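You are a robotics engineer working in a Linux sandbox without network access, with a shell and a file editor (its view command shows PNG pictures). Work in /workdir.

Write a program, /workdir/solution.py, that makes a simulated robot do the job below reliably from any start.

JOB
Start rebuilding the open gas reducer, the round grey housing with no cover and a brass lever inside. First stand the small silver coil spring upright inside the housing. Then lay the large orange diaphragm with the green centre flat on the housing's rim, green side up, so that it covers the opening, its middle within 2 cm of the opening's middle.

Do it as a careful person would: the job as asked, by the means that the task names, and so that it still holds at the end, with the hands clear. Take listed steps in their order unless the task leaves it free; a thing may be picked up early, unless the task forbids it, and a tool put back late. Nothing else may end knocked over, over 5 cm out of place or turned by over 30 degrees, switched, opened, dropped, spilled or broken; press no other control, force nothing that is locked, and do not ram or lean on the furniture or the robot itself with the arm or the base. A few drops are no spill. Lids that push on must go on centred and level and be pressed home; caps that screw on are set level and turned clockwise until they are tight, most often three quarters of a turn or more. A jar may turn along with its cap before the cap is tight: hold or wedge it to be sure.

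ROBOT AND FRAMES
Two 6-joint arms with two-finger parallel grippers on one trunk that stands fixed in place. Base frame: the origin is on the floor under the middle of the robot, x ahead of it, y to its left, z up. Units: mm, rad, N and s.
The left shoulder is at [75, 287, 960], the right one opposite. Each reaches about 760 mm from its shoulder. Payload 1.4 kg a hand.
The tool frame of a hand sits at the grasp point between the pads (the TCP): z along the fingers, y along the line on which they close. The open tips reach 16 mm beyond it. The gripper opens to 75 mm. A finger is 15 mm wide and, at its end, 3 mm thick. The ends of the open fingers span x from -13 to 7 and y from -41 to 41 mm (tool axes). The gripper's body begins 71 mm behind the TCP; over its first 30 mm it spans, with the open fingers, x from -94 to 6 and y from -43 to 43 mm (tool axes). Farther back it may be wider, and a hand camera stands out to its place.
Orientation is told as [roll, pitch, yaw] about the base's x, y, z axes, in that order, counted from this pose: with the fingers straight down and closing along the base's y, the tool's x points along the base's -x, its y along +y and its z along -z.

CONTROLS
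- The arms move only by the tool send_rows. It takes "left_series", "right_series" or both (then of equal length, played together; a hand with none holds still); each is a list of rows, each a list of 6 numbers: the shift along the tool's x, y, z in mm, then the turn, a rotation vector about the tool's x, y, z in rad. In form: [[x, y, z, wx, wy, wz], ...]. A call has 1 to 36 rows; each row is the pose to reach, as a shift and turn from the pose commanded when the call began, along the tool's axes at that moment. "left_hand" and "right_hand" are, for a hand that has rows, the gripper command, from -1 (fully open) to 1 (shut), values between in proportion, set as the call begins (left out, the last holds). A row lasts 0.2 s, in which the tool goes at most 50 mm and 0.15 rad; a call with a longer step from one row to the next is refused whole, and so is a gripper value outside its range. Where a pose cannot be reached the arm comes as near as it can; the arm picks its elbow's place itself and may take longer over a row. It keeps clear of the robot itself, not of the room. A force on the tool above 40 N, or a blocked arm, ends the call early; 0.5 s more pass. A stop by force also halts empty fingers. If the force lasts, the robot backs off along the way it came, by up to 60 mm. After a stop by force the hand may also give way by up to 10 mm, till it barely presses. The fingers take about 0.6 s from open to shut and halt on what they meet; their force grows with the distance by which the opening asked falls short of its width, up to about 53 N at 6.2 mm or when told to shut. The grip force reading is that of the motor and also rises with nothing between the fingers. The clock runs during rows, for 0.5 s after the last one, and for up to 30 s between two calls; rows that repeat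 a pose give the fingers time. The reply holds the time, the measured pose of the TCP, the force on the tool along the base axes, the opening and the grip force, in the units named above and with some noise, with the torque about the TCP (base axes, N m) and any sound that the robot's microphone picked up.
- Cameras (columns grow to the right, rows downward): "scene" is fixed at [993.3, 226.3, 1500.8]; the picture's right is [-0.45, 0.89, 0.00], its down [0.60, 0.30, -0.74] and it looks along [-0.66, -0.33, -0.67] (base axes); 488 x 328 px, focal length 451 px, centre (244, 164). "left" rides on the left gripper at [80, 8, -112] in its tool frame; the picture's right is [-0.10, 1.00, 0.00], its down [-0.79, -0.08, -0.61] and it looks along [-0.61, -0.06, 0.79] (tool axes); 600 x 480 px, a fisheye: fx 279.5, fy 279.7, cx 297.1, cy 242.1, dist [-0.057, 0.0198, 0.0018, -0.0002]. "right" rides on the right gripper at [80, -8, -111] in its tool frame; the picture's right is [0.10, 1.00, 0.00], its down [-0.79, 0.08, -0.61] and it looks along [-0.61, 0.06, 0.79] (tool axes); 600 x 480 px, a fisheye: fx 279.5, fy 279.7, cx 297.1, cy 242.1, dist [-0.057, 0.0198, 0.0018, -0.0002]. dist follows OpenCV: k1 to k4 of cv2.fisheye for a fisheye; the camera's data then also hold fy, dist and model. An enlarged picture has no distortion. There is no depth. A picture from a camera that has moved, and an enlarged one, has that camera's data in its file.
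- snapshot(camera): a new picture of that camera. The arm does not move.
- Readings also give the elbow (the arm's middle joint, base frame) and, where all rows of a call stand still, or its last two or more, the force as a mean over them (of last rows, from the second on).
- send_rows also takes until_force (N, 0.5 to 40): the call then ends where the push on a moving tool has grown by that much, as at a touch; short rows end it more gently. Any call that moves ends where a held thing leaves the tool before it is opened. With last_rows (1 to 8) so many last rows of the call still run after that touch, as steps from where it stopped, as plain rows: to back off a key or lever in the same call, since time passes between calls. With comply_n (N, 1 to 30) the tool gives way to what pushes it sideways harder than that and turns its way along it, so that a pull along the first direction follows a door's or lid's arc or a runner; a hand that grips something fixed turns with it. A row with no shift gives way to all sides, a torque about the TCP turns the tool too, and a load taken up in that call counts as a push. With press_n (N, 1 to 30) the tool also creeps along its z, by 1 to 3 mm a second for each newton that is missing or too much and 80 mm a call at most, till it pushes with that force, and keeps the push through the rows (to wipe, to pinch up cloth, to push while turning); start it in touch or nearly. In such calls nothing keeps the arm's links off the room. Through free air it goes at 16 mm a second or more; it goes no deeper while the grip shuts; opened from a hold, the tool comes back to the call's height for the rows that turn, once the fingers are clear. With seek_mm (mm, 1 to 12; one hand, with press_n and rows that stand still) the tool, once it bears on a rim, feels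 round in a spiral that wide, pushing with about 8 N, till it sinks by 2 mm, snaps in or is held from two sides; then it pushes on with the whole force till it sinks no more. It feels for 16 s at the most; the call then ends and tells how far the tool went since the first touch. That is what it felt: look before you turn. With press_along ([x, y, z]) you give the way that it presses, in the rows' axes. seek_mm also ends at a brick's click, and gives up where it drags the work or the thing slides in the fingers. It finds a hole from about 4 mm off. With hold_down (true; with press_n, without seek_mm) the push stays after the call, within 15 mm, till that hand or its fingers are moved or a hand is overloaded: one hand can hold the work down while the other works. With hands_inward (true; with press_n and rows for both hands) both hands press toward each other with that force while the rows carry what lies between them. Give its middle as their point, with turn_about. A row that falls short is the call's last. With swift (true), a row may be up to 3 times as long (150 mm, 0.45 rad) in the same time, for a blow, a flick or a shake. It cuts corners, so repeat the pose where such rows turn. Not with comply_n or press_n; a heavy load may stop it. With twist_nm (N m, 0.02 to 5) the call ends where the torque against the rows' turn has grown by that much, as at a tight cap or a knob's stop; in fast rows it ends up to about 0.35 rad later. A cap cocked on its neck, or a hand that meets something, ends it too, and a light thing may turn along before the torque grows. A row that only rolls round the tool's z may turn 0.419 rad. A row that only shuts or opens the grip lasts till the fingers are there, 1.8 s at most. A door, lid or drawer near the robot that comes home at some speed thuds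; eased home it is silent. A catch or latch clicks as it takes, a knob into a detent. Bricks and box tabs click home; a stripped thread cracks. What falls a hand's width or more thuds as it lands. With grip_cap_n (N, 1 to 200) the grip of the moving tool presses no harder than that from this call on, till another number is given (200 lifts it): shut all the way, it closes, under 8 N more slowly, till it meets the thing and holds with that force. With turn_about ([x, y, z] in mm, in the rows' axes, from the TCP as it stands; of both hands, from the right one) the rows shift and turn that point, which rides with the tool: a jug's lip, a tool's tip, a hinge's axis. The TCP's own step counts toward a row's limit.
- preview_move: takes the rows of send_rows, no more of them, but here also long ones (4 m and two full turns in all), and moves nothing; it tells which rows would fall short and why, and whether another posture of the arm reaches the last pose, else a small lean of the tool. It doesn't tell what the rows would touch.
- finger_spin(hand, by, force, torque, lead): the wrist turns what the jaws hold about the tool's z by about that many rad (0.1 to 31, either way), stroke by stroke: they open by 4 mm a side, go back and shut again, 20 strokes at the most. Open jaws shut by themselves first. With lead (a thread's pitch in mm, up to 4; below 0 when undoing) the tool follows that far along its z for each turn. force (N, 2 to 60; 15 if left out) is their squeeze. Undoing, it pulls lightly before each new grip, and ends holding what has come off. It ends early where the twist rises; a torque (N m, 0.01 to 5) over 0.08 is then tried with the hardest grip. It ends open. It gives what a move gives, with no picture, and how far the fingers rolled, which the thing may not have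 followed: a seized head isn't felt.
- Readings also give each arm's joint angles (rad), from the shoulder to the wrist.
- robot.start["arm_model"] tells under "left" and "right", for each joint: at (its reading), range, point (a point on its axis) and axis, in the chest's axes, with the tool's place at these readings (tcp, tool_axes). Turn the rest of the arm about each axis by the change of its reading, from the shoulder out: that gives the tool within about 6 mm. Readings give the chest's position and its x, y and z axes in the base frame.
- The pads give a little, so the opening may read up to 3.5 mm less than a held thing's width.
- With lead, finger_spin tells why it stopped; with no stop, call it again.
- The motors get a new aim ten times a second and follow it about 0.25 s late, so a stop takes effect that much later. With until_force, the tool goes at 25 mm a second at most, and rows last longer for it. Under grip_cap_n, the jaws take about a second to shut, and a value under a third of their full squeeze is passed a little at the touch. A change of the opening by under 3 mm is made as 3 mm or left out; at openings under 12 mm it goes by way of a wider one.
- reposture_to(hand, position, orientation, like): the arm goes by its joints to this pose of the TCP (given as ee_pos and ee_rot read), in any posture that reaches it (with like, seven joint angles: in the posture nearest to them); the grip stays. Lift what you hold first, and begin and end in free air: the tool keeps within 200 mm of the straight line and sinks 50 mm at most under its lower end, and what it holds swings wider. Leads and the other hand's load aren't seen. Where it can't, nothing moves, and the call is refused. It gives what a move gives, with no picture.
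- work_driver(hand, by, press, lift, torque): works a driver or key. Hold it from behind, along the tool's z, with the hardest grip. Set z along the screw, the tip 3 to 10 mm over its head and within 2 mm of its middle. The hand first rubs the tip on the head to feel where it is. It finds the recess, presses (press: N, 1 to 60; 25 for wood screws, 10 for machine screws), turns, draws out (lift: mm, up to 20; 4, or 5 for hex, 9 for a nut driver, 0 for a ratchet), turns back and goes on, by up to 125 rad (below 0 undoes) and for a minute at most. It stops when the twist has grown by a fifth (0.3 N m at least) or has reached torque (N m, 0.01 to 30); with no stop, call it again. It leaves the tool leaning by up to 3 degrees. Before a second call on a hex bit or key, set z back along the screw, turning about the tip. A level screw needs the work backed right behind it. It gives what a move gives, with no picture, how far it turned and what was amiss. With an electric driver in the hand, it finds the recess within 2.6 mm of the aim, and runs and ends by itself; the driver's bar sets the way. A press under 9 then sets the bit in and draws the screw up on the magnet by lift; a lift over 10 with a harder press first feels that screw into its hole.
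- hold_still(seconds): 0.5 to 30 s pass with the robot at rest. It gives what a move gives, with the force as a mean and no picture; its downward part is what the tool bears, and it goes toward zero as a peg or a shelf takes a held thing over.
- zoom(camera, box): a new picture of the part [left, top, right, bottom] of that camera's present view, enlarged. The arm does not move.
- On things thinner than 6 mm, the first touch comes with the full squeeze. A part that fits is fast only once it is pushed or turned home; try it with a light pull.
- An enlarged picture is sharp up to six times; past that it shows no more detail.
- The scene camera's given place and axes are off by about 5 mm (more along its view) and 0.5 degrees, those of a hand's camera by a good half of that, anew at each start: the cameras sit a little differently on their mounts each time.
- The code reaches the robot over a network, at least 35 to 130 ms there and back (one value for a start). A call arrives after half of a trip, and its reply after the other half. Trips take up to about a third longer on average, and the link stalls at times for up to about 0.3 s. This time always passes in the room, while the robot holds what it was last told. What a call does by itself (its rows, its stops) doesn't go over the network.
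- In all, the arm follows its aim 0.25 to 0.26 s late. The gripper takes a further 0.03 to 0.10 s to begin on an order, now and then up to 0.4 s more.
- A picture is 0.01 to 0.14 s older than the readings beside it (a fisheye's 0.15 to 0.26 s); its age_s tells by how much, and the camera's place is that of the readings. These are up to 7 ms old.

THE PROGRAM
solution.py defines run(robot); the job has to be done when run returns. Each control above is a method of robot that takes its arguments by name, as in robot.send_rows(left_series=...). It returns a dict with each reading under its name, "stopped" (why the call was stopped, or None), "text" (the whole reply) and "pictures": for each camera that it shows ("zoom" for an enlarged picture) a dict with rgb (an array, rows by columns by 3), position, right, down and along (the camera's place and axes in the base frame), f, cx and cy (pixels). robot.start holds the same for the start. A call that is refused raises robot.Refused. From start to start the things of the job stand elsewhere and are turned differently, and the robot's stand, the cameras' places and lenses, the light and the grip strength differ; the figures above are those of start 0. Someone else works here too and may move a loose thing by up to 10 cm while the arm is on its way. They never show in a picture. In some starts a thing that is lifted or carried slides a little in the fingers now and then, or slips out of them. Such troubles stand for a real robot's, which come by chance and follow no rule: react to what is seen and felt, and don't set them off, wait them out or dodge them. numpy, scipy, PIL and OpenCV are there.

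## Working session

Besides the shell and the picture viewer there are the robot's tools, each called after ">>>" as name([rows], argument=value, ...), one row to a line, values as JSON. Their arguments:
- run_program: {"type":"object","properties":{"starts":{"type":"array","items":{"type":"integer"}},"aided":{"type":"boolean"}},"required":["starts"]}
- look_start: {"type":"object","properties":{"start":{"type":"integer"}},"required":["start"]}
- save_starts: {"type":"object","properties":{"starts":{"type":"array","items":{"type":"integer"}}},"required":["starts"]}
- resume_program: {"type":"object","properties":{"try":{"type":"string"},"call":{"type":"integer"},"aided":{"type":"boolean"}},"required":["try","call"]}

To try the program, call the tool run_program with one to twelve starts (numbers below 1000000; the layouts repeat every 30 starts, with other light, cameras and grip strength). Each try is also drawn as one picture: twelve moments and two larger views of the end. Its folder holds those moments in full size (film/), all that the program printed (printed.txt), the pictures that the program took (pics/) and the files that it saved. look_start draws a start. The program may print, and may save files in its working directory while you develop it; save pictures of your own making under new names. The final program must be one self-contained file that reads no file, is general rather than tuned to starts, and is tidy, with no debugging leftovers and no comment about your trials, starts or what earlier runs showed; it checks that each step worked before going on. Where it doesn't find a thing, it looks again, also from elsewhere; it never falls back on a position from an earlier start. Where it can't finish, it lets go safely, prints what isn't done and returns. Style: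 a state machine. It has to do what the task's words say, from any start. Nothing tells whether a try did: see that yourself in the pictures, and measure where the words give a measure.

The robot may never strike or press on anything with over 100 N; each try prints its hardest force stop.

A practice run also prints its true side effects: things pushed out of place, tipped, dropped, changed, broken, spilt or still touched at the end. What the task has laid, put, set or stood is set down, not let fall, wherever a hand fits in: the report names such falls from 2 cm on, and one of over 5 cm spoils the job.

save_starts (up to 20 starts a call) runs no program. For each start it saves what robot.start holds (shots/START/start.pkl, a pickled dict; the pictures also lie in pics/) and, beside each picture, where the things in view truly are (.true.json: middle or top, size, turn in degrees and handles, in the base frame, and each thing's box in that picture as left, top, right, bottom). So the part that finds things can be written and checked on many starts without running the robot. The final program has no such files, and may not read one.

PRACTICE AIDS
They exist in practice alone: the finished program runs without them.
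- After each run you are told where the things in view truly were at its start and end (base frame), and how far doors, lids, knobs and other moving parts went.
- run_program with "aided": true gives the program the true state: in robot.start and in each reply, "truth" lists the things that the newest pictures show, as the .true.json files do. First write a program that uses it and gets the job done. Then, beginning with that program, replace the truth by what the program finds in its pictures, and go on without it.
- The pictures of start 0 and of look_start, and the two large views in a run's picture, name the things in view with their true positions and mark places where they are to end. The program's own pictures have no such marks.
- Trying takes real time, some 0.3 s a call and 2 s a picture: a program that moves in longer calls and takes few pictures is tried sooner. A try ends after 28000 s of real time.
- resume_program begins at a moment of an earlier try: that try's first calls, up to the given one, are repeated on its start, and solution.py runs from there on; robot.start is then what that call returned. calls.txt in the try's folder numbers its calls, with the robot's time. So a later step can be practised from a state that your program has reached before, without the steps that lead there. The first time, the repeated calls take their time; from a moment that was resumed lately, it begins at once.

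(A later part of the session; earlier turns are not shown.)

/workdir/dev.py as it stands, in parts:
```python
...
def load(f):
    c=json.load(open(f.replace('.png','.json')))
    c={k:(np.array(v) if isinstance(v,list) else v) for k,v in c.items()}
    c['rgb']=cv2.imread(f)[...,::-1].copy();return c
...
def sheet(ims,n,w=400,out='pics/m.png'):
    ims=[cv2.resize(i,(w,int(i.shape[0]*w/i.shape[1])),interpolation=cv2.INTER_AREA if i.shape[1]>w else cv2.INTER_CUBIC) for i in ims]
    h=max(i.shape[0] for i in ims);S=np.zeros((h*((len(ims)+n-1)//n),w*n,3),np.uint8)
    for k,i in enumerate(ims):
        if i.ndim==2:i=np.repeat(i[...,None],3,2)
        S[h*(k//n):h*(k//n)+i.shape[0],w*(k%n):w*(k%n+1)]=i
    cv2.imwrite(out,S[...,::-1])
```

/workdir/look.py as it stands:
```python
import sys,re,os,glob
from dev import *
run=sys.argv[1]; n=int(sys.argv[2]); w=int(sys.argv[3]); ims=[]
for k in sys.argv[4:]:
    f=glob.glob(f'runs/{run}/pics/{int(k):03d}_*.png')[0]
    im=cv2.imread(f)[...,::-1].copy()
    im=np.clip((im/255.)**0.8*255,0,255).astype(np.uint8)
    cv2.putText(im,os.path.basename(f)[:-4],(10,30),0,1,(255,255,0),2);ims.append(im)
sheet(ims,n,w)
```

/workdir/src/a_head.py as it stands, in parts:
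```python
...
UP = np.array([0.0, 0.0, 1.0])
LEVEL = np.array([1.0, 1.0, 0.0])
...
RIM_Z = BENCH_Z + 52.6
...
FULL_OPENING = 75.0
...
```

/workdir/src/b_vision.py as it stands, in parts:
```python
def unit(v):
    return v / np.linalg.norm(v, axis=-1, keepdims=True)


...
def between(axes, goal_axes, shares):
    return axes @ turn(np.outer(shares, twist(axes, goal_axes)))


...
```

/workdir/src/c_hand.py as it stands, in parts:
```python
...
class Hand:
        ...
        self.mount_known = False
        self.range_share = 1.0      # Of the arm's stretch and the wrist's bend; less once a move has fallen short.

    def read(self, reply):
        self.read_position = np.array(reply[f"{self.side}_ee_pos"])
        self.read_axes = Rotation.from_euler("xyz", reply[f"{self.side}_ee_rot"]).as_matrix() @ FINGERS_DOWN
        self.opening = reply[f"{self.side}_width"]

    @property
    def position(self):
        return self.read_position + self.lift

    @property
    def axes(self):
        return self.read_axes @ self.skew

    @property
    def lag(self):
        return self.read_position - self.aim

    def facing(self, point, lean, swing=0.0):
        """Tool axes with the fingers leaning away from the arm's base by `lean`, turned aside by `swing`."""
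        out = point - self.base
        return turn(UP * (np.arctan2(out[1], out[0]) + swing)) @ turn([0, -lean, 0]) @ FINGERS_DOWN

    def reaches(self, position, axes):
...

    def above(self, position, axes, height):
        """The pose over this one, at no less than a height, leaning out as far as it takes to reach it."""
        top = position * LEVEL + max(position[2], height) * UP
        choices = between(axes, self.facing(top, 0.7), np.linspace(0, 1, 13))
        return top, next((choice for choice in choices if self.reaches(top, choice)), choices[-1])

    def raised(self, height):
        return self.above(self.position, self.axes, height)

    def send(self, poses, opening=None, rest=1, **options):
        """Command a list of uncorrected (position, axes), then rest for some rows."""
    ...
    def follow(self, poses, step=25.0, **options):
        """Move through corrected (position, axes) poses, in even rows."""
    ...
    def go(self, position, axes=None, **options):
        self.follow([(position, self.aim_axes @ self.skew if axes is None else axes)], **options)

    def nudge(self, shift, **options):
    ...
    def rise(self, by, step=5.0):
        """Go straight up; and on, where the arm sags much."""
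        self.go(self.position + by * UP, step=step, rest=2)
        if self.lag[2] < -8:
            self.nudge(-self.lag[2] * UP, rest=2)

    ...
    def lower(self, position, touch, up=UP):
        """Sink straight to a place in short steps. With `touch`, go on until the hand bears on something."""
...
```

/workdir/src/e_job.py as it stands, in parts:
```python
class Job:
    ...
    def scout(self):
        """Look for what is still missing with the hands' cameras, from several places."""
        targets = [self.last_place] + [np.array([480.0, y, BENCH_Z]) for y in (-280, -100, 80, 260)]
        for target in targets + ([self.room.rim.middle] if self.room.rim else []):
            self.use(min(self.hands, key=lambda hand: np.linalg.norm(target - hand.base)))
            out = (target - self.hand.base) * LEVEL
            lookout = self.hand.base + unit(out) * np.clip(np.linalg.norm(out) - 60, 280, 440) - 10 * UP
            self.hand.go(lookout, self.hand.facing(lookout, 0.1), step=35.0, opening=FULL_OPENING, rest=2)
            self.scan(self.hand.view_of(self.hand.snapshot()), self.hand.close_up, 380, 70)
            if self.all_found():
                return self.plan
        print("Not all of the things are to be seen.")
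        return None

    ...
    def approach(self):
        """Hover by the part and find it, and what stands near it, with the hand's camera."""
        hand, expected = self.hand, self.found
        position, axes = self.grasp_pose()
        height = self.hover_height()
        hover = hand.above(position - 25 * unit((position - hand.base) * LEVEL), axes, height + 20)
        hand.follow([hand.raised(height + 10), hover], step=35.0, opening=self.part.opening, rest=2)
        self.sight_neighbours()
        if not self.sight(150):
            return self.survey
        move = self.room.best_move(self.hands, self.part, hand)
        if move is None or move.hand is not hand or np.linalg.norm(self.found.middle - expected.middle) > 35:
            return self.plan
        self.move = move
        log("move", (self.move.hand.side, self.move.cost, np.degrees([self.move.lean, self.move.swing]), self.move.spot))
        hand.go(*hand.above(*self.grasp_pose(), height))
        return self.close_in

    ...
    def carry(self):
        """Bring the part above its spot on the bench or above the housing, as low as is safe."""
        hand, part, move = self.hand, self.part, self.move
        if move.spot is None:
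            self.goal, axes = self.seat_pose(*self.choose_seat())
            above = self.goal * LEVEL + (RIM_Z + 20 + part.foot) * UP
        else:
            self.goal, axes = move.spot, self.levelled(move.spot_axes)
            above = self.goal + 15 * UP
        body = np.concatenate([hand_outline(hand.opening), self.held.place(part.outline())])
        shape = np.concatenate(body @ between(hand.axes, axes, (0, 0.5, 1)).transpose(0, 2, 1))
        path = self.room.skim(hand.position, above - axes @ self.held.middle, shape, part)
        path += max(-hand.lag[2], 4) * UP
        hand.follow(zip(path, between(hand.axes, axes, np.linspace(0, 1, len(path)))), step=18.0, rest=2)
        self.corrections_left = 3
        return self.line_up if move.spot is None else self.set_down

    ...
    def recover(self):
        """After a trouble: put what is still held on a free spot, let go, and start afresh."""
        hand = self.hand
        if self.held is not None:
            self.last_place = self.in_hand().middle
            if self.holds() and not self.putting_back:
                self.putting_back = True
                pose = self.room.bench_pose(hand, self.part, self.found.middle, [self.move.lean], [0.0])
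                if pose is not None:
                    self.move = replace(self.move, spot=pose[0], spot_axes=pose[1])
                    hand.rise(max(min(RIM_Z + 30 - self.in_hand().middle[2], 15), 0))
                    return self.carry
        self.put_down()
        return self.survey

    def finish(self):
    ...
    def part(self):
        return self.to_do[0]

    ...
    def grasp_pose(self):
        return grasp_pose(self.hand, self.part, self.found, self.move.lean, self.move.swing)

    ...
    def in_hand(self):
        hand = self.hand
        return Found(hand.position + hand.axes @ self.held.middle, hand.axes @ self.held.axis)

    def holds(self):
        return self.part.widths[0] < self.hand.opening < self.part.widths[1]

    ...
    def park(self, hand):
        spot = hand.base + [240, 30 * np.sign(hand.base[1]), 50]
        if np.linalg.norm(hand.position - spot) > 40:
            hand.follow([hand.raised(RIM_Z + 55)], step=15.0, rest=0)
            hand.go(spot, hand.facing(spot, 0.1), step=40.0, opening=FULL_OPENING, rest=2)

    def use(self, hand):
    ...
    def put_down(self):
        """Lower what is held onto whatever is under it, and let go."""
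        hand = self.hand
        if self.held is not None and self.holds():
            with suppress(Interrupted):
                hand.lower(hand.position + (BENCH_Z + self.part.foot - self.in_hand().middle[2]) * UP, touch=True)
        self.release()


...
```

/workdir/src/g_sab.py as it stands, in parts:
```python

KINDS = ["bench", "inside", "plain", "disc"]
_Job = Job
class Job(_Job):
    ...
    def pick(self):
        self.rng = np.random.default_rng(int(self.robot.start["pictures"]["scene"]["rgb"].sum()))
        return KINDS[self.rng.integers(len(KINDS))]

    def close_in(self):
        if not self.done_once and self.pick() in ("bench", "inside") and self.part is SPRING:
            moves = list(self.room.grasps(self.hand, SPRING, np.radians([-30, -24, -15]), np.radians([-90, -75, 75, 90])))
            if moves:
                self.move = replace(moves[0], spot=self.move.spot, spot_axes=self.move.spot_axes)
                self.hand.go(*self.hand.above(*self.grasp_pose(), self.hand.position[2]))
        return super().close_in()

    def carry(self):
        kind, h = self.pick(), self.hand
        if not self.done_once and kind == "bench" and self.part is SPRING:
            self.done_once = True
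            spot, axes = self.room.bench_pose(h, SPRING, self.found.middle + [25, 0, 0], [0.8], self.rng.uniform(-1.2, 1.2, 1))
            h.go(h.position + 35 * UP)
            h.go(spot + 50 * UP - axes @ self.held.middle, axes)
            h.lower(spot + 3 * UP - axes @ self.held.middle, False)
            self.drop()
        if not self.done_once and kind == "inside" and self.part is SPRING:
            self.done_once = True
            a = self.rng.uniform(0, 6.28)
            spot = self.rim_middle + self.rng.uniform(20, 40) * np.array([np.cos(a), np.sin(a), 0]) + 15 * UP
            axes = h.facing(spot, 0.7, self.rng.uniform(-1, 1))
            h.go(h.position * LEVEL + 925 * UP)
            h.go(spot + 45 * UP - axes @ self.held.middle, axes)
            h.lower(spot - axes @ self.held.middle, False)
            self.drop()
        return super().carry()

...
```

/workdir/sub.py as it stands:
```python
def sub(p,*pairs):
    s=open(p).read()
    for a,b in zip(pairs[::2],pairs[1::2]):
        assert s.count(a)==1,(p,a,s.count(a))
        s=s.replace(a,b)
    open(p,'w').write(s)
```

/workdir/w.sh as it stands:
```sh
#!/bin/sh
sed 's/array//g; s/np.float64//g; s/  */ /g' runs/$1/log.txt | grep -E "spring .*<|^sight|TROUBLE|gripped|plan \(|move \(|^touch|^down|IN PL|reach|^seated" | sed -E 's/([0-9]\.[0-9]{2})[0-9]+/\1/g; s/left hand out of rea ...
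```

```bash
cd /workdir && cat > tmp.py <<'EOF'
from sub import sub
sub("src/c_hand.py",
'''    def above(self, position, axes, height):
        """The pose over this one, at no less than a height, leaning out as far as it takes to reach it."""
        top = position * LEVEL + max(position[2], height) * UP
        choices = between(axes, self.facing(top, 0.7), np.linspace(0, 1, 13))
        return top, next((choice for choice in choices if self.reaches(top, choice)), choices[-1])

    def raised(self, height):
        return self.above(self.position, self.axes, height)

''',
'''    def reachable(self, position, axes):
        """This pose, leaning out as much farther as it takes to reach it."""
        choices = between(axes, self.facing(position, 0.7), np.linspace(0, 1, 13))
        return position, next((choice for choice in choices if self.reaches(position, choice)), choices[-1])

''',
'''    @property
    def lag(self):
''',
'''    @property
    def aimed_axes(self):
        return self.aim_axes @ self.skew

    @property
    def lag(self):
''',
'''        self.follow([(position, self.aim_axes @ self.skew if axes is None else axes)], **options)
''',
'''        self.follow([(position, self.aimed_axes if axes is None else axes)], **options)

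    def travel(self, path, axes, **options):
        """Move along waypoints in free air, turning evenly to these axes, but keeping within reach."""
        turning = between(self.aimed_axes, axes, np.linspace(0, 1, len(path)))
        self.follow(map(self.reachable, path, turning), rest=2, **options)

    def cross(self, position, axes, height, **options):
        """Go up to a height, and from there straight to a pose."""
        top = self.position + max(height - self.position[2], 0) * UP
        self.travel(np.linspace(top, position, 6), axes, step=35.0, **options)
''',
'''        self.go(self.position + by * UP, step=step, rest=2)
''', '''        self.travel([self.position + by * UP], self.aimed_axes, step=step)
''')
sub("src/e_job.py",
'''            self.hand.go(lookout, self.hand.facing(lookout, 0.1), step=35.0, opening=FULL_OPENING, rest=2)
''', '''            self.hand.cross(lookout, self.hand.facing(lookout, 0.1), RIM_Z + 55, opening=FULL_OPENING)
''',
'''        hover = hand.above(position - 25 * unit((position - hand.base) * LEVEL), axes, height + 20)
        hand.follow([hand.raised(height + 10), hover], step=35.0, opening=self.part.opening, rest=2)
''',
'''        hover = position * LEVEL - 25 * unit((position - hand.base) * LEVEL) + (height + 20) * UP
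        hand.cross(hover, axes, height + 10, opening=self.part.opening)
''',
'''        hand.go(*hand.above(*self.grasp_pose(), height))
''',
'''        position, axes = self.grasp_pose()
        hand.cross(position * LEVEL + height * UP, axes, height)
''',
'''        path += max(-hand.lag[2], 4) * UP
        hand.follow(zip(path, between(hand.axes, axes, np.linspace(0, 1, len(path)))), step=18.0, rest=2)
''',
'''        hand.travel(path + max(-hand.lag[2], 4) * UP, axes, step=18.0)
''',
'''                    hand.rise(max(min(RIM_Z + 30 - self.in_hand().middle[2], 15), 0))
                    return self.carry
        self.put_down()
        return self.survey
''',
'''                    hand.rise(15)
                    return self.carry
            self.put_down()
        return self.survey
''',
'''            hand.follow([hand.raised(RIM_Z + 55)], step=15.0, rest=0)
            hand.go(spot, hand.facing(spot, 0.1), step=40.0, opening=FULL_OPENING, rest=2)
''',
'''            if hand.position[2] < RIM_Z + 45:
                hand.rise(RIM_Z + 55 - hand.position[2], step=15.0)
            hand.cross(spot, hand.facing(spot, 0.1), RIM_Z + 55, opening=FULL_OPENING)
''',
'''        if self.held is not None and self.holds():
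            with suppress(Interrupted):
                hand.lower(''', '''        if self.holds():
            with suppress(Interrupted):
                hand.lower(''')
sub("src/g_sab.py",
'''                self.hand.go(*self.hand.above(*self.grasp_pose(), self.hand.position[2]))
''', '''                position, axes = self.grasp_pose()
                self.hand.cross(position * LEVEL + self.hand.position[2] * UP, axes, 0)
''',
'''            h.go(h.position * LEVEL + 925 * UP)
            h.go(spot + 45 * UP - axes @ self.held.middle, axes)
''', '''            h.cross(spot + 45 * UP - axes @ self.held.middle, axes, 915)
''',
'''            h.lower(spot + 3 * UP - axes @ self.held.middle, False)''', '''            h.lower(spot + 9 * UP - axes @ self.held.middle, False)''',
'''        self.rng = np.random.default_rng(int(self.robot.start["pictures"]["scene"]["rgb"].sum()))''',
'''        self.rng = np.random.default_rng(int(1000 * np.abs(self.robot.start["pictures"]["scene"]["position"]).sum()))''',
'KINDS = ["bench", "inside", "plain", "disc"]', 'KINDS = ["bench", "inside"]')
EOF
python3 tmp.py; sh build.sh
```

```text
(no output)
```

>>> run_program(starts=[12,0,14,17,18,19,20,21], aided=true)

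```text
start 12: the program ran to its end; ended at 394 s after 275 calls; force stops 0; side effects: idle spring tipped; picture: runs/026_start12/film.png
truly, at the start (base frame, mm): idle spring middle [497.0, -141.0, 808.0], turned -69.0 degrees; reducer two top [533.0, 74.0, 830.0], turned 172.0 degrees; orange diaphragm middle [502.0, -275.0, 808.0], turned 169.0 degrees; open reducer rim top [533.0, 74.0, 854.0], turned -153.0 degrees; flat gas reducer middle [516.0, 70.0, 827.0], turned 172.0 degrees; reducer valve lever middle [545.0, 72.0, 840.0], turned to -0.0 degrees (shut 0.0, open 14.0)
truly, at the end (base frame, mm): idle spring middle [527.0, 43.0, 838.0], turned -174.0 degrees; reducer two top [533.0, 74.0, 830.0], turned 172.0 degrees; orange diaphragm middle [528.0, 78.0, 863.0], turned -169.0 degrees; open reducer rim top [533.0, 74.0, 854.0], turned -153.0 degrees; reducer valve lever middle [545.0, 72.0, 840.0], turned to -0.0 degrees (shut 0.0, open 14.0); flat gas reducer middle [516.0, 70.0, 827.0], turned 172.0 degrees; thread tape spool middle [695.0, -290.0, 813.0], turned -80.0 degrees
truly, parts that move: reducer valve lever turns from 0 (shut) to 14 (open) degrees: -0 at the start, -0 to -0 on the way, -0 at the end
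Trouble in carry: PRACTICE DROP
Done: the spring stands in the housing and the diaphragm lies on its rim.

start 0: the program ran to its end; ended at 1433 s after 1799 calls; force stops 0; side effects: idle spring tipped; picture: runs/026_start0/film.png
truly, at the start (base frame, mm): idle spring middle [479.0, -53.0, 808.0], turned -96.0 degrees; reducer two top [494.0, 130.0, 830.0], turned 89.0 degrees; orange diaphragm middle [523.0, -190.0, 808.0], turned -47.0 degrees; open reducer rim top [494.0, 130.0, 854.0], turned 124.0 degrees; reducer valve lever middle [494.0, 118.0, 840.0], turned to -0.0 degrees (shut 0.0, open 14.0); flat gas reducer middle [488.0, 146.0, 827.0], turned 89.0 degrees
truly, at the end (base frame, mm): idle spring middle [512.0, 173.0, 838.0], turned -152.0 degrees; reducer two top [494.0, 130.0, 830.0], turned 89.0 degrees; orange diaphragm middle [523.0, -190.0, 808.0], turned -47.0 degrees; open reducer rim top [494.0, 130.0, 854.0], turned 124.0 degrees; reducer valve lever middle [494.0, 118.0, 840.0], turned to -0.0 degrees (shut 0.0, open 14.0); flat gas reducer middle [488.0, 146.0, 827.0], turned 89.0 degrees; teal solenoid coil middle [695.0, -352.0, 825.0], turned -125.0 degrees; hex key middle [675.0, -481.0, 807.0], turned -88.0 degrees
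truly, parts that move: reducer valve lever turns from 0 (shut) to 14 (open) degrees: -0 at the start, -0 to -0 on the way, -0 at the end
Trouble in carry: PRACTICE DROP
No way is left to move the spring.
Not done: the spring is not in its place.
Not done: the diaphragm is not in its place.

start 14: the program ran to its end; ended at 263 s after 260 calls; force stops 0; side effects: idle spring tipped; idle spring was let fall 3 cm into its place; picture: runs/026_start14/film.png
truly, at the start (base frame, mm): idle spring middle [513.0, -36.0, 808.0], turned 129.0 degrees; reducer two top [509.0, 179.0, 830.0], turned -21.0 degrees; orange diaphragm middle [566.0, -190.0, 808.0], turned -127.0 degrees; open reducer rim top [509.0, 179.0, 854.0], turned 14.0 degrees; reducer valve lever middle [498.0, 183.0, 840.0], turned to -0.0 degrees (shut 0.0, open 14.0); flat gas reducer middle [526.0, 179.0, 827.0], turned -21.0 degrees
truly, at the end (base frame, mm): idle spring middle [482.0, 153.0, 839.0], turned -101.0 degrees; reducer two top [509.0, 179.0, 830.0], turned -21.0 degrees; orange diaphragm middle [566.0, -190.0, 808.0], turned -127.0 degrees; open reducer rim top [509.0, 179.0, 854.0], turned 14.0 degrees; reducer valve lever middle [498.0, 183.0, 840.0], turned to -0.0 degrees (shut 0.0, open 14.0); flat gas reducer middle [526.0, 179.0, 827.0], turned -21.0 degrees
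truly, parts that move: reducer valve lever turns from 0 (shut) to 14 (open) degrees: -0 at the start, -0 to -0 on the way, -0 at the end
Trouble in carry: PRACTICE DROP
Not all of the things are to be seen.
Not done: the spring is not in its place.
Not done: the diaphragm is not in its place.

start 17: the program ran to its end; ended at 206 s after 193 calls; force stops 0; side effects: idle spring tipped; picture: runs/026_start17/film.png
truly, at the start (base frame, mm): idle spring middle [370.0, -40.0, 808.0], turned -90.0 degrees; reducer two top [432.0, 167.0, 830.0], turned -136.0 degrees; orange diaphragm middle [400.0, -158.0, 808.0], turned 62.0 degrees; open reducer rim top [432.0, 167.0, 854.0], turned -101.0 degrees; reducer valve lever middle [441.0, 175.0, 840.0], turned to -0.0 degrees (shut 0.0, open 14.0); flat gas reducer middle [425.0, 151.0, 827.0], turned -136.0 degrees
truly, at the end (base frame, mm): idle spring middle [464.0, 203.0, 838.0], turned 50.0 degrees; reducer two top [432.0, 167.0, 830.0], turned -136.0 degrees; orange diaphragm middle [400.0, -158.0, 808.0], turned 62.0 degrees; open reducer rim top [432.0, 167.0, 854.0], turned -101.0 degrees; reducer valve lever middle [441.0, 175.0, 840.0], turned to -0.0 degrees (shut 0.0, open 14.0); flat gas reducer middle [425.0, 151.0, 827.0], turned -136.0 degrees; teal solenoid coil middle [645.0, -352.0, 825.0], turned -125.0 degrees; hex key middle [625.0, -481.0, 807.0], turned -88.0 degrees; thread tape spool middle [645.0, -240.0, 813.0], turned -80.0 degrees; black knurled idle screw middle [707.0, -281.0, 912.0], turned 168.0 degrees; cotton waste wad middle [672.0, 408.0, 820.0]
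truly, parts that move: reducer valve lever turns from 0 (shut) to 14 (open) degrees: -0 at the start, -0 to -0 on the way, -0 at the end
Trouble in carry: PRACTICE DROP
Not all of the things are to be seen.
Not done: the spring is not in its place.
Not done: the diaphragm is not in its place.

start 18: the program ran to its end; ended at 184 s after 131 calls; force stops 0; side effects: none; picture: runs/026_start18/film.png
truly, at the start (base frame, mm): idle spring middle [376.0, -96.0, 808.0], turned -131.0 degrees; reducer two top [460.0, 130.0, 830.0], turned -90.0 degrees; orange diaphragm middle [488.0, -80.0, 808.0], turned -9.0 degrees; open reducer rim top [460.0, 130.0, 854.0], turned -55.0 degrees; reducer valve lever middle [460.0, 142.0, 840.0], turned to -0.0 degrees (shut 0.0, open 14.0); flat gas reducer middle [467.0, 114.0, 827.0], turned -90.0 degrees; thread tape spool middle [645.0, -190.0, 813.0], turned -80.0 degrees; black knurled idle screw middle [707.0, -231.0, 912.0], turned 168.0 degrees; teal solenoid coil middle [645.0, -302.0, 825.0], turned -125.0 degrees
truly, at the end (base frame, mm): reducer two top [460.0, 130.0, 830.0], turned -90.0 degrees; orange diaphragm middle [457.0, 129.0, 863.0], turned 10.0 degrees; open reducer rim top [460.0, 130.0, 854.0], turned -55.0 degrees; flat gas reducer middle [467.0, 114.0, 827.0], turned -90.0 degrees; hex key middle [625.0, -431.0, 807.0], turned -88.0 degrees; teal solenoid coil middle [645.0, -302.0, 825.0], turned -125.0 degrees; thread tape spool middle [645.0, -190.0, 813.0], turned -80.0 degrees; black knurled idle screw middle [707.0, -231.0, 912.0], turned 168.0 degrees; cotton waste wad middle [672.0, 458.0, 820.0]; green screwdriver middle [662.0, -516.0, 817.0], turned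 -107.0 degrees
truly, parts that move: reducer valve lever turns from 0 (shut) to 14 (open) degrees: -0 at the start, -0 to -0 on the way, -0 at the end
Trouble in carry: PRACTICE DROP
Done: the spring stands in the housing and the diaphragm lies on its rim.

start 19: the program ran to its end; ended at 329 s after 216 calls; force stops 0; side effects: none; picture: runs/026_start19/film.png
truly, at the start (base frame, mm): idle spring middle [448.0, 30.0, 808.0], turned 74.0 degrees; reducer two top [443.0, 177.0, 830.0], turned 94.0 degrees; orange diaphragm middle [413.0, -157.0, 808.0], turned 138.0 degrees; open reducer rim top [443.0, 177.0, 854.0], turned 129.0 degrees; reducer valve lever middle [444.0, 165.0, 840.0], turned to -0.0 degrees (shut 0.0, open 14.0); flat gas reducer middle [435.0, 192.0, 827.0], turned 94.0 degrees
truly, at the end (base frame, mm): reducer two top [443.0, 177.0, 830.0], turned 94.0 degrees; orange diaphragm middle [442.0, 173.0, 863.0], turned -168.0 degrees; open reducer rim top [443.0, 177.0, 854.0], turned 129.0 degrees; flat gas reducer middle [435.0, 192.0, 827.0], turned 94.0 degrees; hex key middle [625.0, -431.0, 807.0], turned -88.0 degrees; teal solenoid coil middle [645.0, -302.0, 825.0], turned -125.0 degrees; thread tape spool middle [645.0, -190.0, 813.0], turned -80.0 degrees; black knurled idle screw middle [707.0, -230.0, 912.0], turned 168.0 degrees; cotton waste wad middle [672.0, 458.0, 820.0]; green screwdriver middle [662.0, -516.0, 817.0], turned -107.0 degrees
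truly, parts that move: reducer valve lever turns from 0 (shut) to 14 (open) degrees: -0 at the start, -0 to -0 on the way, -0 at the end
Trouble in carry: PRACTICE DROP
Trouble in line_up: the housing is not where it was
Done: the spring stands in the housing and the diaphragm lies on its rim.

start 20: the program ran to its end; ended at 192 s after 128 calls; force stops 0; side effects: none; picture: runs/026_start20/film.png
truly, at the start (base frame, mm): idle spring middle [388.0, -118.0, 808.0], turned 116.0 degrees; reducer two top [491.0, 163.0, 830.0], turned -20.0 degrees; orange diaphragm middle [497.0, -63.0, 808.0], turned -95.0 degrees; open reducer rim top [491.0, 163.0, 854.0], turned 15.0 degrees; reducer valve lever middle [480.0, 167.0, 840.0], turned to -0.0 degrees (shut 0.0, open 14.0); flat gas reducer middle [508.0, 164.0, 827.0], turned -20.0 degrees
truly, at the end (base frame, mm): reducer two top [491.0, 163.0, 830.0], turned -20.0 degrees; orange diaphragm middle [489.0, 165.0, 863.0], turned -71.0 degrees; open reducer rim top [491.0, 163.0, 854.0], turned 15.0 degrees; flat gas reducer middle [508.0, 164.0, 827.0], turned -20.0 degrees; teal solenoid coil middle [695.0, -352.0, 825.0], turned -125.0 degrees; hex key middle [675.0, -481.0, 807.0], turned -88.0 degrees; thread tape spool middle [695.0, -240.0, 813.0], turned -80.0 degrees
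truly, parts that move: reducer valve lever turns from 0 (shut) to 14 (open) degrees: -0 at the start, -0 to -0 on the way, -0 at the end
Trouble in carry: PRACTICE DROP
Trouble in survey: the arm fell short
Done: the spring stands in the housing and the diaphragm lies on its rim.

start 21: the program ran to its end; ended at 179 s after 123 calls; force stops 0; side effects: idle spring tipped; picture: runs/026_start21/film.png
truly, at the start (base frame, mm): idle spring middle [420.0, 10.0, 808.0], turned -90.0 degrees; reducer two top [495.0, 240.0, 830.0], turned -107.0 degrees; orange diaphragm middle [443.0, -108.0, 808.0], turned 22.0 degrees; open reducer rim top [495.0, 240.0, 854.0], turned -72.0 degrees; reducer valve lever middle [499.0, 251.0, 840.0], turned to -0.0 degrees (shut 0.0, open 14.0); flat gas reducer middle [497.0, 223.0, 827.0], turned -107.0 degrees; hex key middle [675.0, -431.0, 807.0], turned -88.0 degrees
truly, at the end (base frame, mm): reducer two top [495.0, 240.0, 830.0], turned -107.0 degrees; orange diaphragm middle [494.0, 243.0, 863.0], turned 75.0 degrees; open reducer rim top [495.0, 240.0, 854.0], turned -72.0 degrees; flat gas reducer middle [497.0, 223.0, 827.0], turned -107.0 degrees; hex key middle [675.0, -431.0, 807.0], turned -88.0 degrees; teal solenoid coil middle [695.0, -302.0, 825.0], turned -125.0 degrees
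truly, parts that move: reducer valve lever turns from 0 (shut) to 14 (open) degrees: -0 at the start, -0 to -0 on the way, -0 at the end; probe rod slides from -85 (shut) to 0 (open) mm: -0 at the start, -0 to -0 on the way, -0 at the end
Trouble in carry: PRACTICE DROP
Done: the spring stands in the housing and the diaphragm lies on its rim.
```

```bash
cd /workdir && for r in 12 21; do echo == $r; ./w.sh 026_start$r | sed -n '/PRACTICE/,$p' | grep -v "search spring" | head -48 | cut -c1-130; done
```

```text
== 12
TROUBLE PRACTICE DROP
plan ('right', (1.97), ([ 37. , -15.32]), ([482.02, -97.53, 808.5 ]))
sight 150 <[522.28 116.2 834.79] ax[-0.18 -0.22 0.96] q0.82>
plan ('left', (1.19), ([ 16., -45.]), None)
sight 150 None
plan ('right', (1.94), ([ 37. , -13.39]), ([482.02, -97.53, 808.5 ]))
sight 150 <[521.64 115.42 835.39] ax[-0.16 -0.24 0.96] q0.82>
plan ('left', (1.34), ([ 19., -45.]), None)
sight 150 None
plan ('right', (1.97), ([ 37. , -14.31]), ([482.02, -97.53, 808.5 ]))
sight 150 <[521.82 115.32 835.3 ] ax[-0.15 -0.23 0.96] q0.81>
plan ('left', (1.36), ([ 19., -45.]), None)
sight 150 None
plan ('right', (2.15), ([40. , -3.47]), ([482.02, -82.53, 808.5 ]))
sight 150 <[520.3 113.99 836.96] ax[0.85 0.52 0.02] q0.85>
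move ('right', (2.15), ([ 40. , -10.66]), ([482.02, -97.53, 808.5 ]))
sight 20 <[526.09 116.42 835.53] ax[-0.87 -0.49 0.02] q0.83>
sight 20 <[527.99 116.44 835.46] ax[-0.87 -0.48 0.06] q0.84>
down [ 0.07 -0.12 0.18]
sight 10 None
gripped [ 1.45 0. 11.31] [ 0.72 0.04 -0.69]
touch [ 0.55 0.76 -3.29]
sight 20 <[484.88 -98.36 804.97] ax[-0.06 -0.07 1. ] q0.93>
plan ('left', (0.48), ([28., 0.]), None)
sight 150 <[ 482.68 -128.88 820.12] ax[0. 0.08 1. ] q0.95>
move ('left', (0.48), ([28., 0.]), None)
sight 20 <[ 477.79 -123.7 809.32] ax[ 0.01 -0. 1. ] q0.96>
sight 20 <[ 477.11 -123.86 808.19] ax[0. 0. 1.] q0.95>
down [-0.14 -0.23 -0.14]
sight 10 <[ 476.84 -123. 808.2 ] ax[-0. 0.01 1. ] q0.85>
gripped [ 2.72 0. 12.21] [-0.47 0.01 -0.88]
touch [ 2.4 -1.27 -5.69]
sight 20 <[523.14 31.69 837.78] ax[-0. 0.01 1. ] q0.93>
IN PLACE? spring [ -1.82 -30.88 -14.3 ] 0.0
plan ('right', (0.66), ([34., 0.]), None)
sight 150 <[ 509.73 -279.11 803.06] ax[-0.05 0.03 1. ] q0.52>
move ('right', (0.66), ([34., 0.]), None)
sight 20 <[ 504.73 -275.25 804.95] ax[0. 0. 1.] q0.53>
sight 20 <[ 504.89 -274.91 802.73] ax[-0. -0. 1.] q0.53>
down [ 0.22 -0.05 -0.85]
sight 10 <[ 505.11 -274.95 802.61] ax[-0. 0. 1.] q0.44>
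gripped [ 7.02 0. 19.94] [-0.57 0.01 -0.82]
touch [ 0.61 0.93 -0.21]
seated [-0.17 -1.08 0.37] 1.02
IN PLACE? diaphragm [-5.59 4.13 5.3 ] 0.97
== 21
TROUBLE PRACTICE DROP
plan ('left', (1.34), ([ 31., -30.]), None)
sight 150 <[519.31 216.92 838.35] ax[-0. -0. 1.] q0.94>
move ('left', (1.24), ([ 31., -30.]), None)
sight 20 <[519.51 217.11 837.98] ax[-0.02 0.01 1. ] q0.92>
sight 20 <[518.14 218.02 837.86] ax[ 0.02 -0.01 1. ] q0.88>
down [-0.16 -0.01 -1.46]
sight 10 <[520.07 216.45 837.19] ax[ 0.01 -0.01 1. ] q0.74>
gripped [ 1.69 0. 11.46] [-0.54 0.01 -0.84]
touch [ 3.21 -0.62 -1.64]
sight 20 <[524.71 222.03 838.86] ax[-0.01 0.01 1. ] q0.93>
IN PLACE? spring [ 29.27 -14.83 -14.3 ] 0.0
plan ('left', (0.48), ([28., 0.]), None)
sight 150 <[ 447.8 -108.43 803.63] ax[-0.02 -0. 1. ] q0.50>
move ('left', (0.43), ([25., 0.]), None)
sight 20 <[ 446.22 -107.88 802.54] ax[ 0. -0. 1.] q0.49>
sight 20 <[ 446.27 -108.01 805.49] ax[-0. 0. 1.] q0.44>
down [0.54 0.14 0.16]
sight 10 <[ 446.39 -108.45 803.33] ax[-0. 0.01 1. ] q0.40>
gripped [ 4.99 0. 21.01] [-0.43 0. -0.9 ]
touch [ 1.13 -0.52 -3.27]
seated [-2.49 -0.38 1.67] 2.38
IN PLACE? diaphragm [-1.03 2.27 5.3 ] 1.19
```

```bash
cd /workdir && grep -B22 -A16 "TROUBLE the housing" runs/026_start19/log.txt | grep -v " lag" | cut -c1-200; grep -B6 -A6 "TROUBLE the arm" runs/026_start20/log.txt | grep -v " lag" | cut -c1-250
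```

```text
   .122 t193.4 l 7 [456.8, 42.4, 831.7] w 16.3 f [-2.7, 1.6, -1.1] 
STATE carry spring left
   .124 t201.7 l 36 [465.1, 171.7, 894.7] w 16.1 f [3.7, -1.3, -0.2] 
   .125 t202.4 l 1 [465.1, 171.7, 894.7] w 16.1 f [4.2, -0.8, 0.3] 
STATE line_up spring left
rim <[444.1  177.7  853.19] ax[ 0.01 -0.03  1.  ] q0.51>
   -> [444.46 176.65 852.6 ] lift -2.44 [0.69 1.08 1.99]
   .127 t206.8 l 11 [412.9, 189.4, 886.5] w 16.1 f [3.6, -1.5, 0.4] 
   .128 t207.8 l 2 [411.2, 186.4, 885.7] w 16.1 f [0.2, 0.3, -0.3] 
rim <[443.03 174.21 852.31] ax[ 0.01 -0.    1.  ] q0.40>
   -> [443.25 174.17 852.6 ] lift -2.38 [0.64 0.68 2.  ]
line up [ -0.72  -3.18 -34.11] 4.41
   .130 t209.3 l 2 [410.4, 183.2, 885.5] w 16.1 f [4.3, -1.0, 1.1] 
rim None
rim None
TROUBLE the housing is not where it was
STATE recover spring left
   .132 t212.7 l 5 [408.3, 184.7, 892.5] w 16.1 f [0.9, -0.4, -2.5] 
STATE carry spring left
   .133 t217.2 l 19 [421.5, 44.6, 878.8] w 16.1 f [-5.3, 4.1, 0.0] 
STATE set_down spring left
   .134 t218.4 l 3 [424.9, 42.1, 870.5] w 16.1 f [-1.9, 1.8, 0.3] 
   .135 t219.6 l 3 [426.5, 40.7, 862.2] w 16.1 f [0.7, -0.4, 2.1] 
   .136 t220.8 l 3 [423.7, 42.1, 851.4] w 16.1 f [-1.3, -0.1, 0.3] 
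   .137 t221.9 l 3 [424.6, 41.2, 843.0] w 16.1 f [0.5, -0.6, 1.7] 
   .138 t223.1 l 3 [424.0, 42.1, 832.3] w 16.1 f [-0.2, 0.5, 2.1] 
   .57 t88.0 r 6 [480.0, 174.1, 898.8] w 16.0 f [-2.9, -3.6, -1.1] 
   .58 t90.3 r 9 [481.4, 174.9, 952.7] w 16.0 f [-1.3, -1.3, -0.6] 
STATE survey spring right
   .59 t91.6 r 23 [481.0, 174.2, 957.2] w 74.6 f [-1.5, -2.0, 0.3]  right hand out of reach, approached as far as the arm can: row 1 (row 1: the arm is stretched; short by 4.0 mm and 0.0 rad)
TROUBLE the arm fell short
STATE recover spring right
STATE survey spring right
   .60 t96.8 r 23 [300.0, -328.7, 1006.1] w 74.6 f [0.6, 1.1, -2.0] 
scan rim <[498.64 156.59 862.15] ax[-0.    0.01  1.  ] q0.57> cover <[500.58 -80.82 800.34] ax[0.   0.01 1.  ] q0.53>
scan dia <[500.58 -80.82 800.34] ax[0.   0.01 1.  ] q0.53> <[501.45 -78.95 803.  ] ax[0.   0.01 1.  ] q0.53>
```

```bash
cd /workdir && ls runs/026_start19/pics | grep -E "^1[2-4][0-9].*png" | tr '\n' ' '; grep -n "" runs/026_start19/calls.txt | sed -n 124,133p; python3 - <<'EOF'
import glob,cv2,json
from dev import *
fs=[f for f in sorted(glob.glob('runs/026_start19/pics/*left.png'))]
sel=[]
for f in fs:
    c=json.load(open(f.replace('.png','.json')))
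    if 100<c['position'][1]<260 and c['position'][2]>930: sel.append(f)
print(sel)
sheet([cv2.imread(f)[...,::-1] for f in sel[:6]],3,600)
EOF
```

```text
133_zoom.png 135_left.png 136_zoom.png 140_zoom.png 142_zoom.png 146_zoom.png 124:124 201.7 s send_rows
125:125 202.4 s send_rows
126:126 202.5 s snapshot
127:127 206.8 s send_rows
128:128 207.8 s send_rows
129:129 207.9 s snapshot
130:130 209.3 s send_rows
131:131 209.4 s snapshot
132:132 212.7 s send_rows
133:133 217.2 s send_rows
['runs/026_start19/pics/000_left.png', 'runs/026_start19/pics/011_left.png', 'runs/026_start19/pics/058_left.png', 'runs/026_start19/pics/079_left.png', 'runs/026_start19/pics/082_left.png', 'runs/026_start19/pics/099_left.png', 'runs/026_start19/pics/135_left.png', 'runs/026_start19/pics/153_left.png', 'runs/026_start19/pics/157_left.png', 'runs/026_start19/pics/159_left.png', 'runs/026_start19/pics/180_left.png', 'runs/026_start19/pics/198_left.png', 'runs/026_start19/pics/201_left.png', 'runs/026_start19/pics/237_left.png', 'runs/026_start19/pics/239_left.png', 'runs/026_start19/pics/246_left.png']
```

View /workdir/pics/m.png

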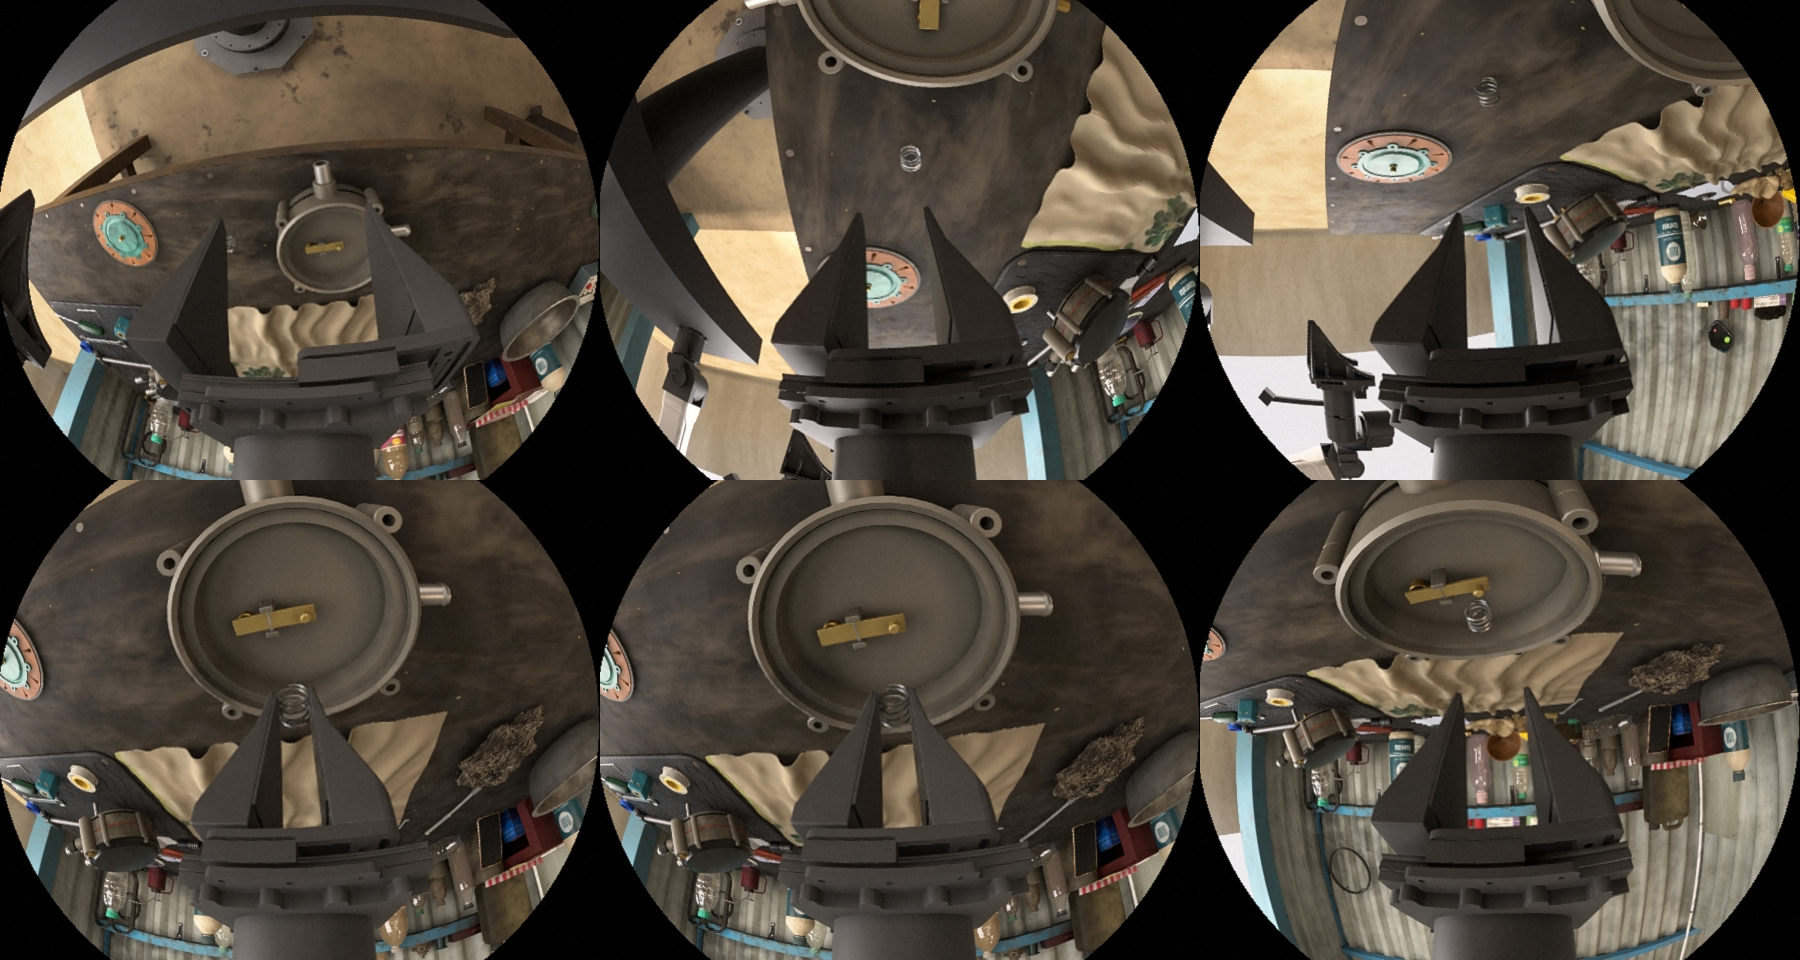

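```bash
cd /workdir && python3 look.py 026_start19 3 600 153 157 159
```

```text
(no output)
```

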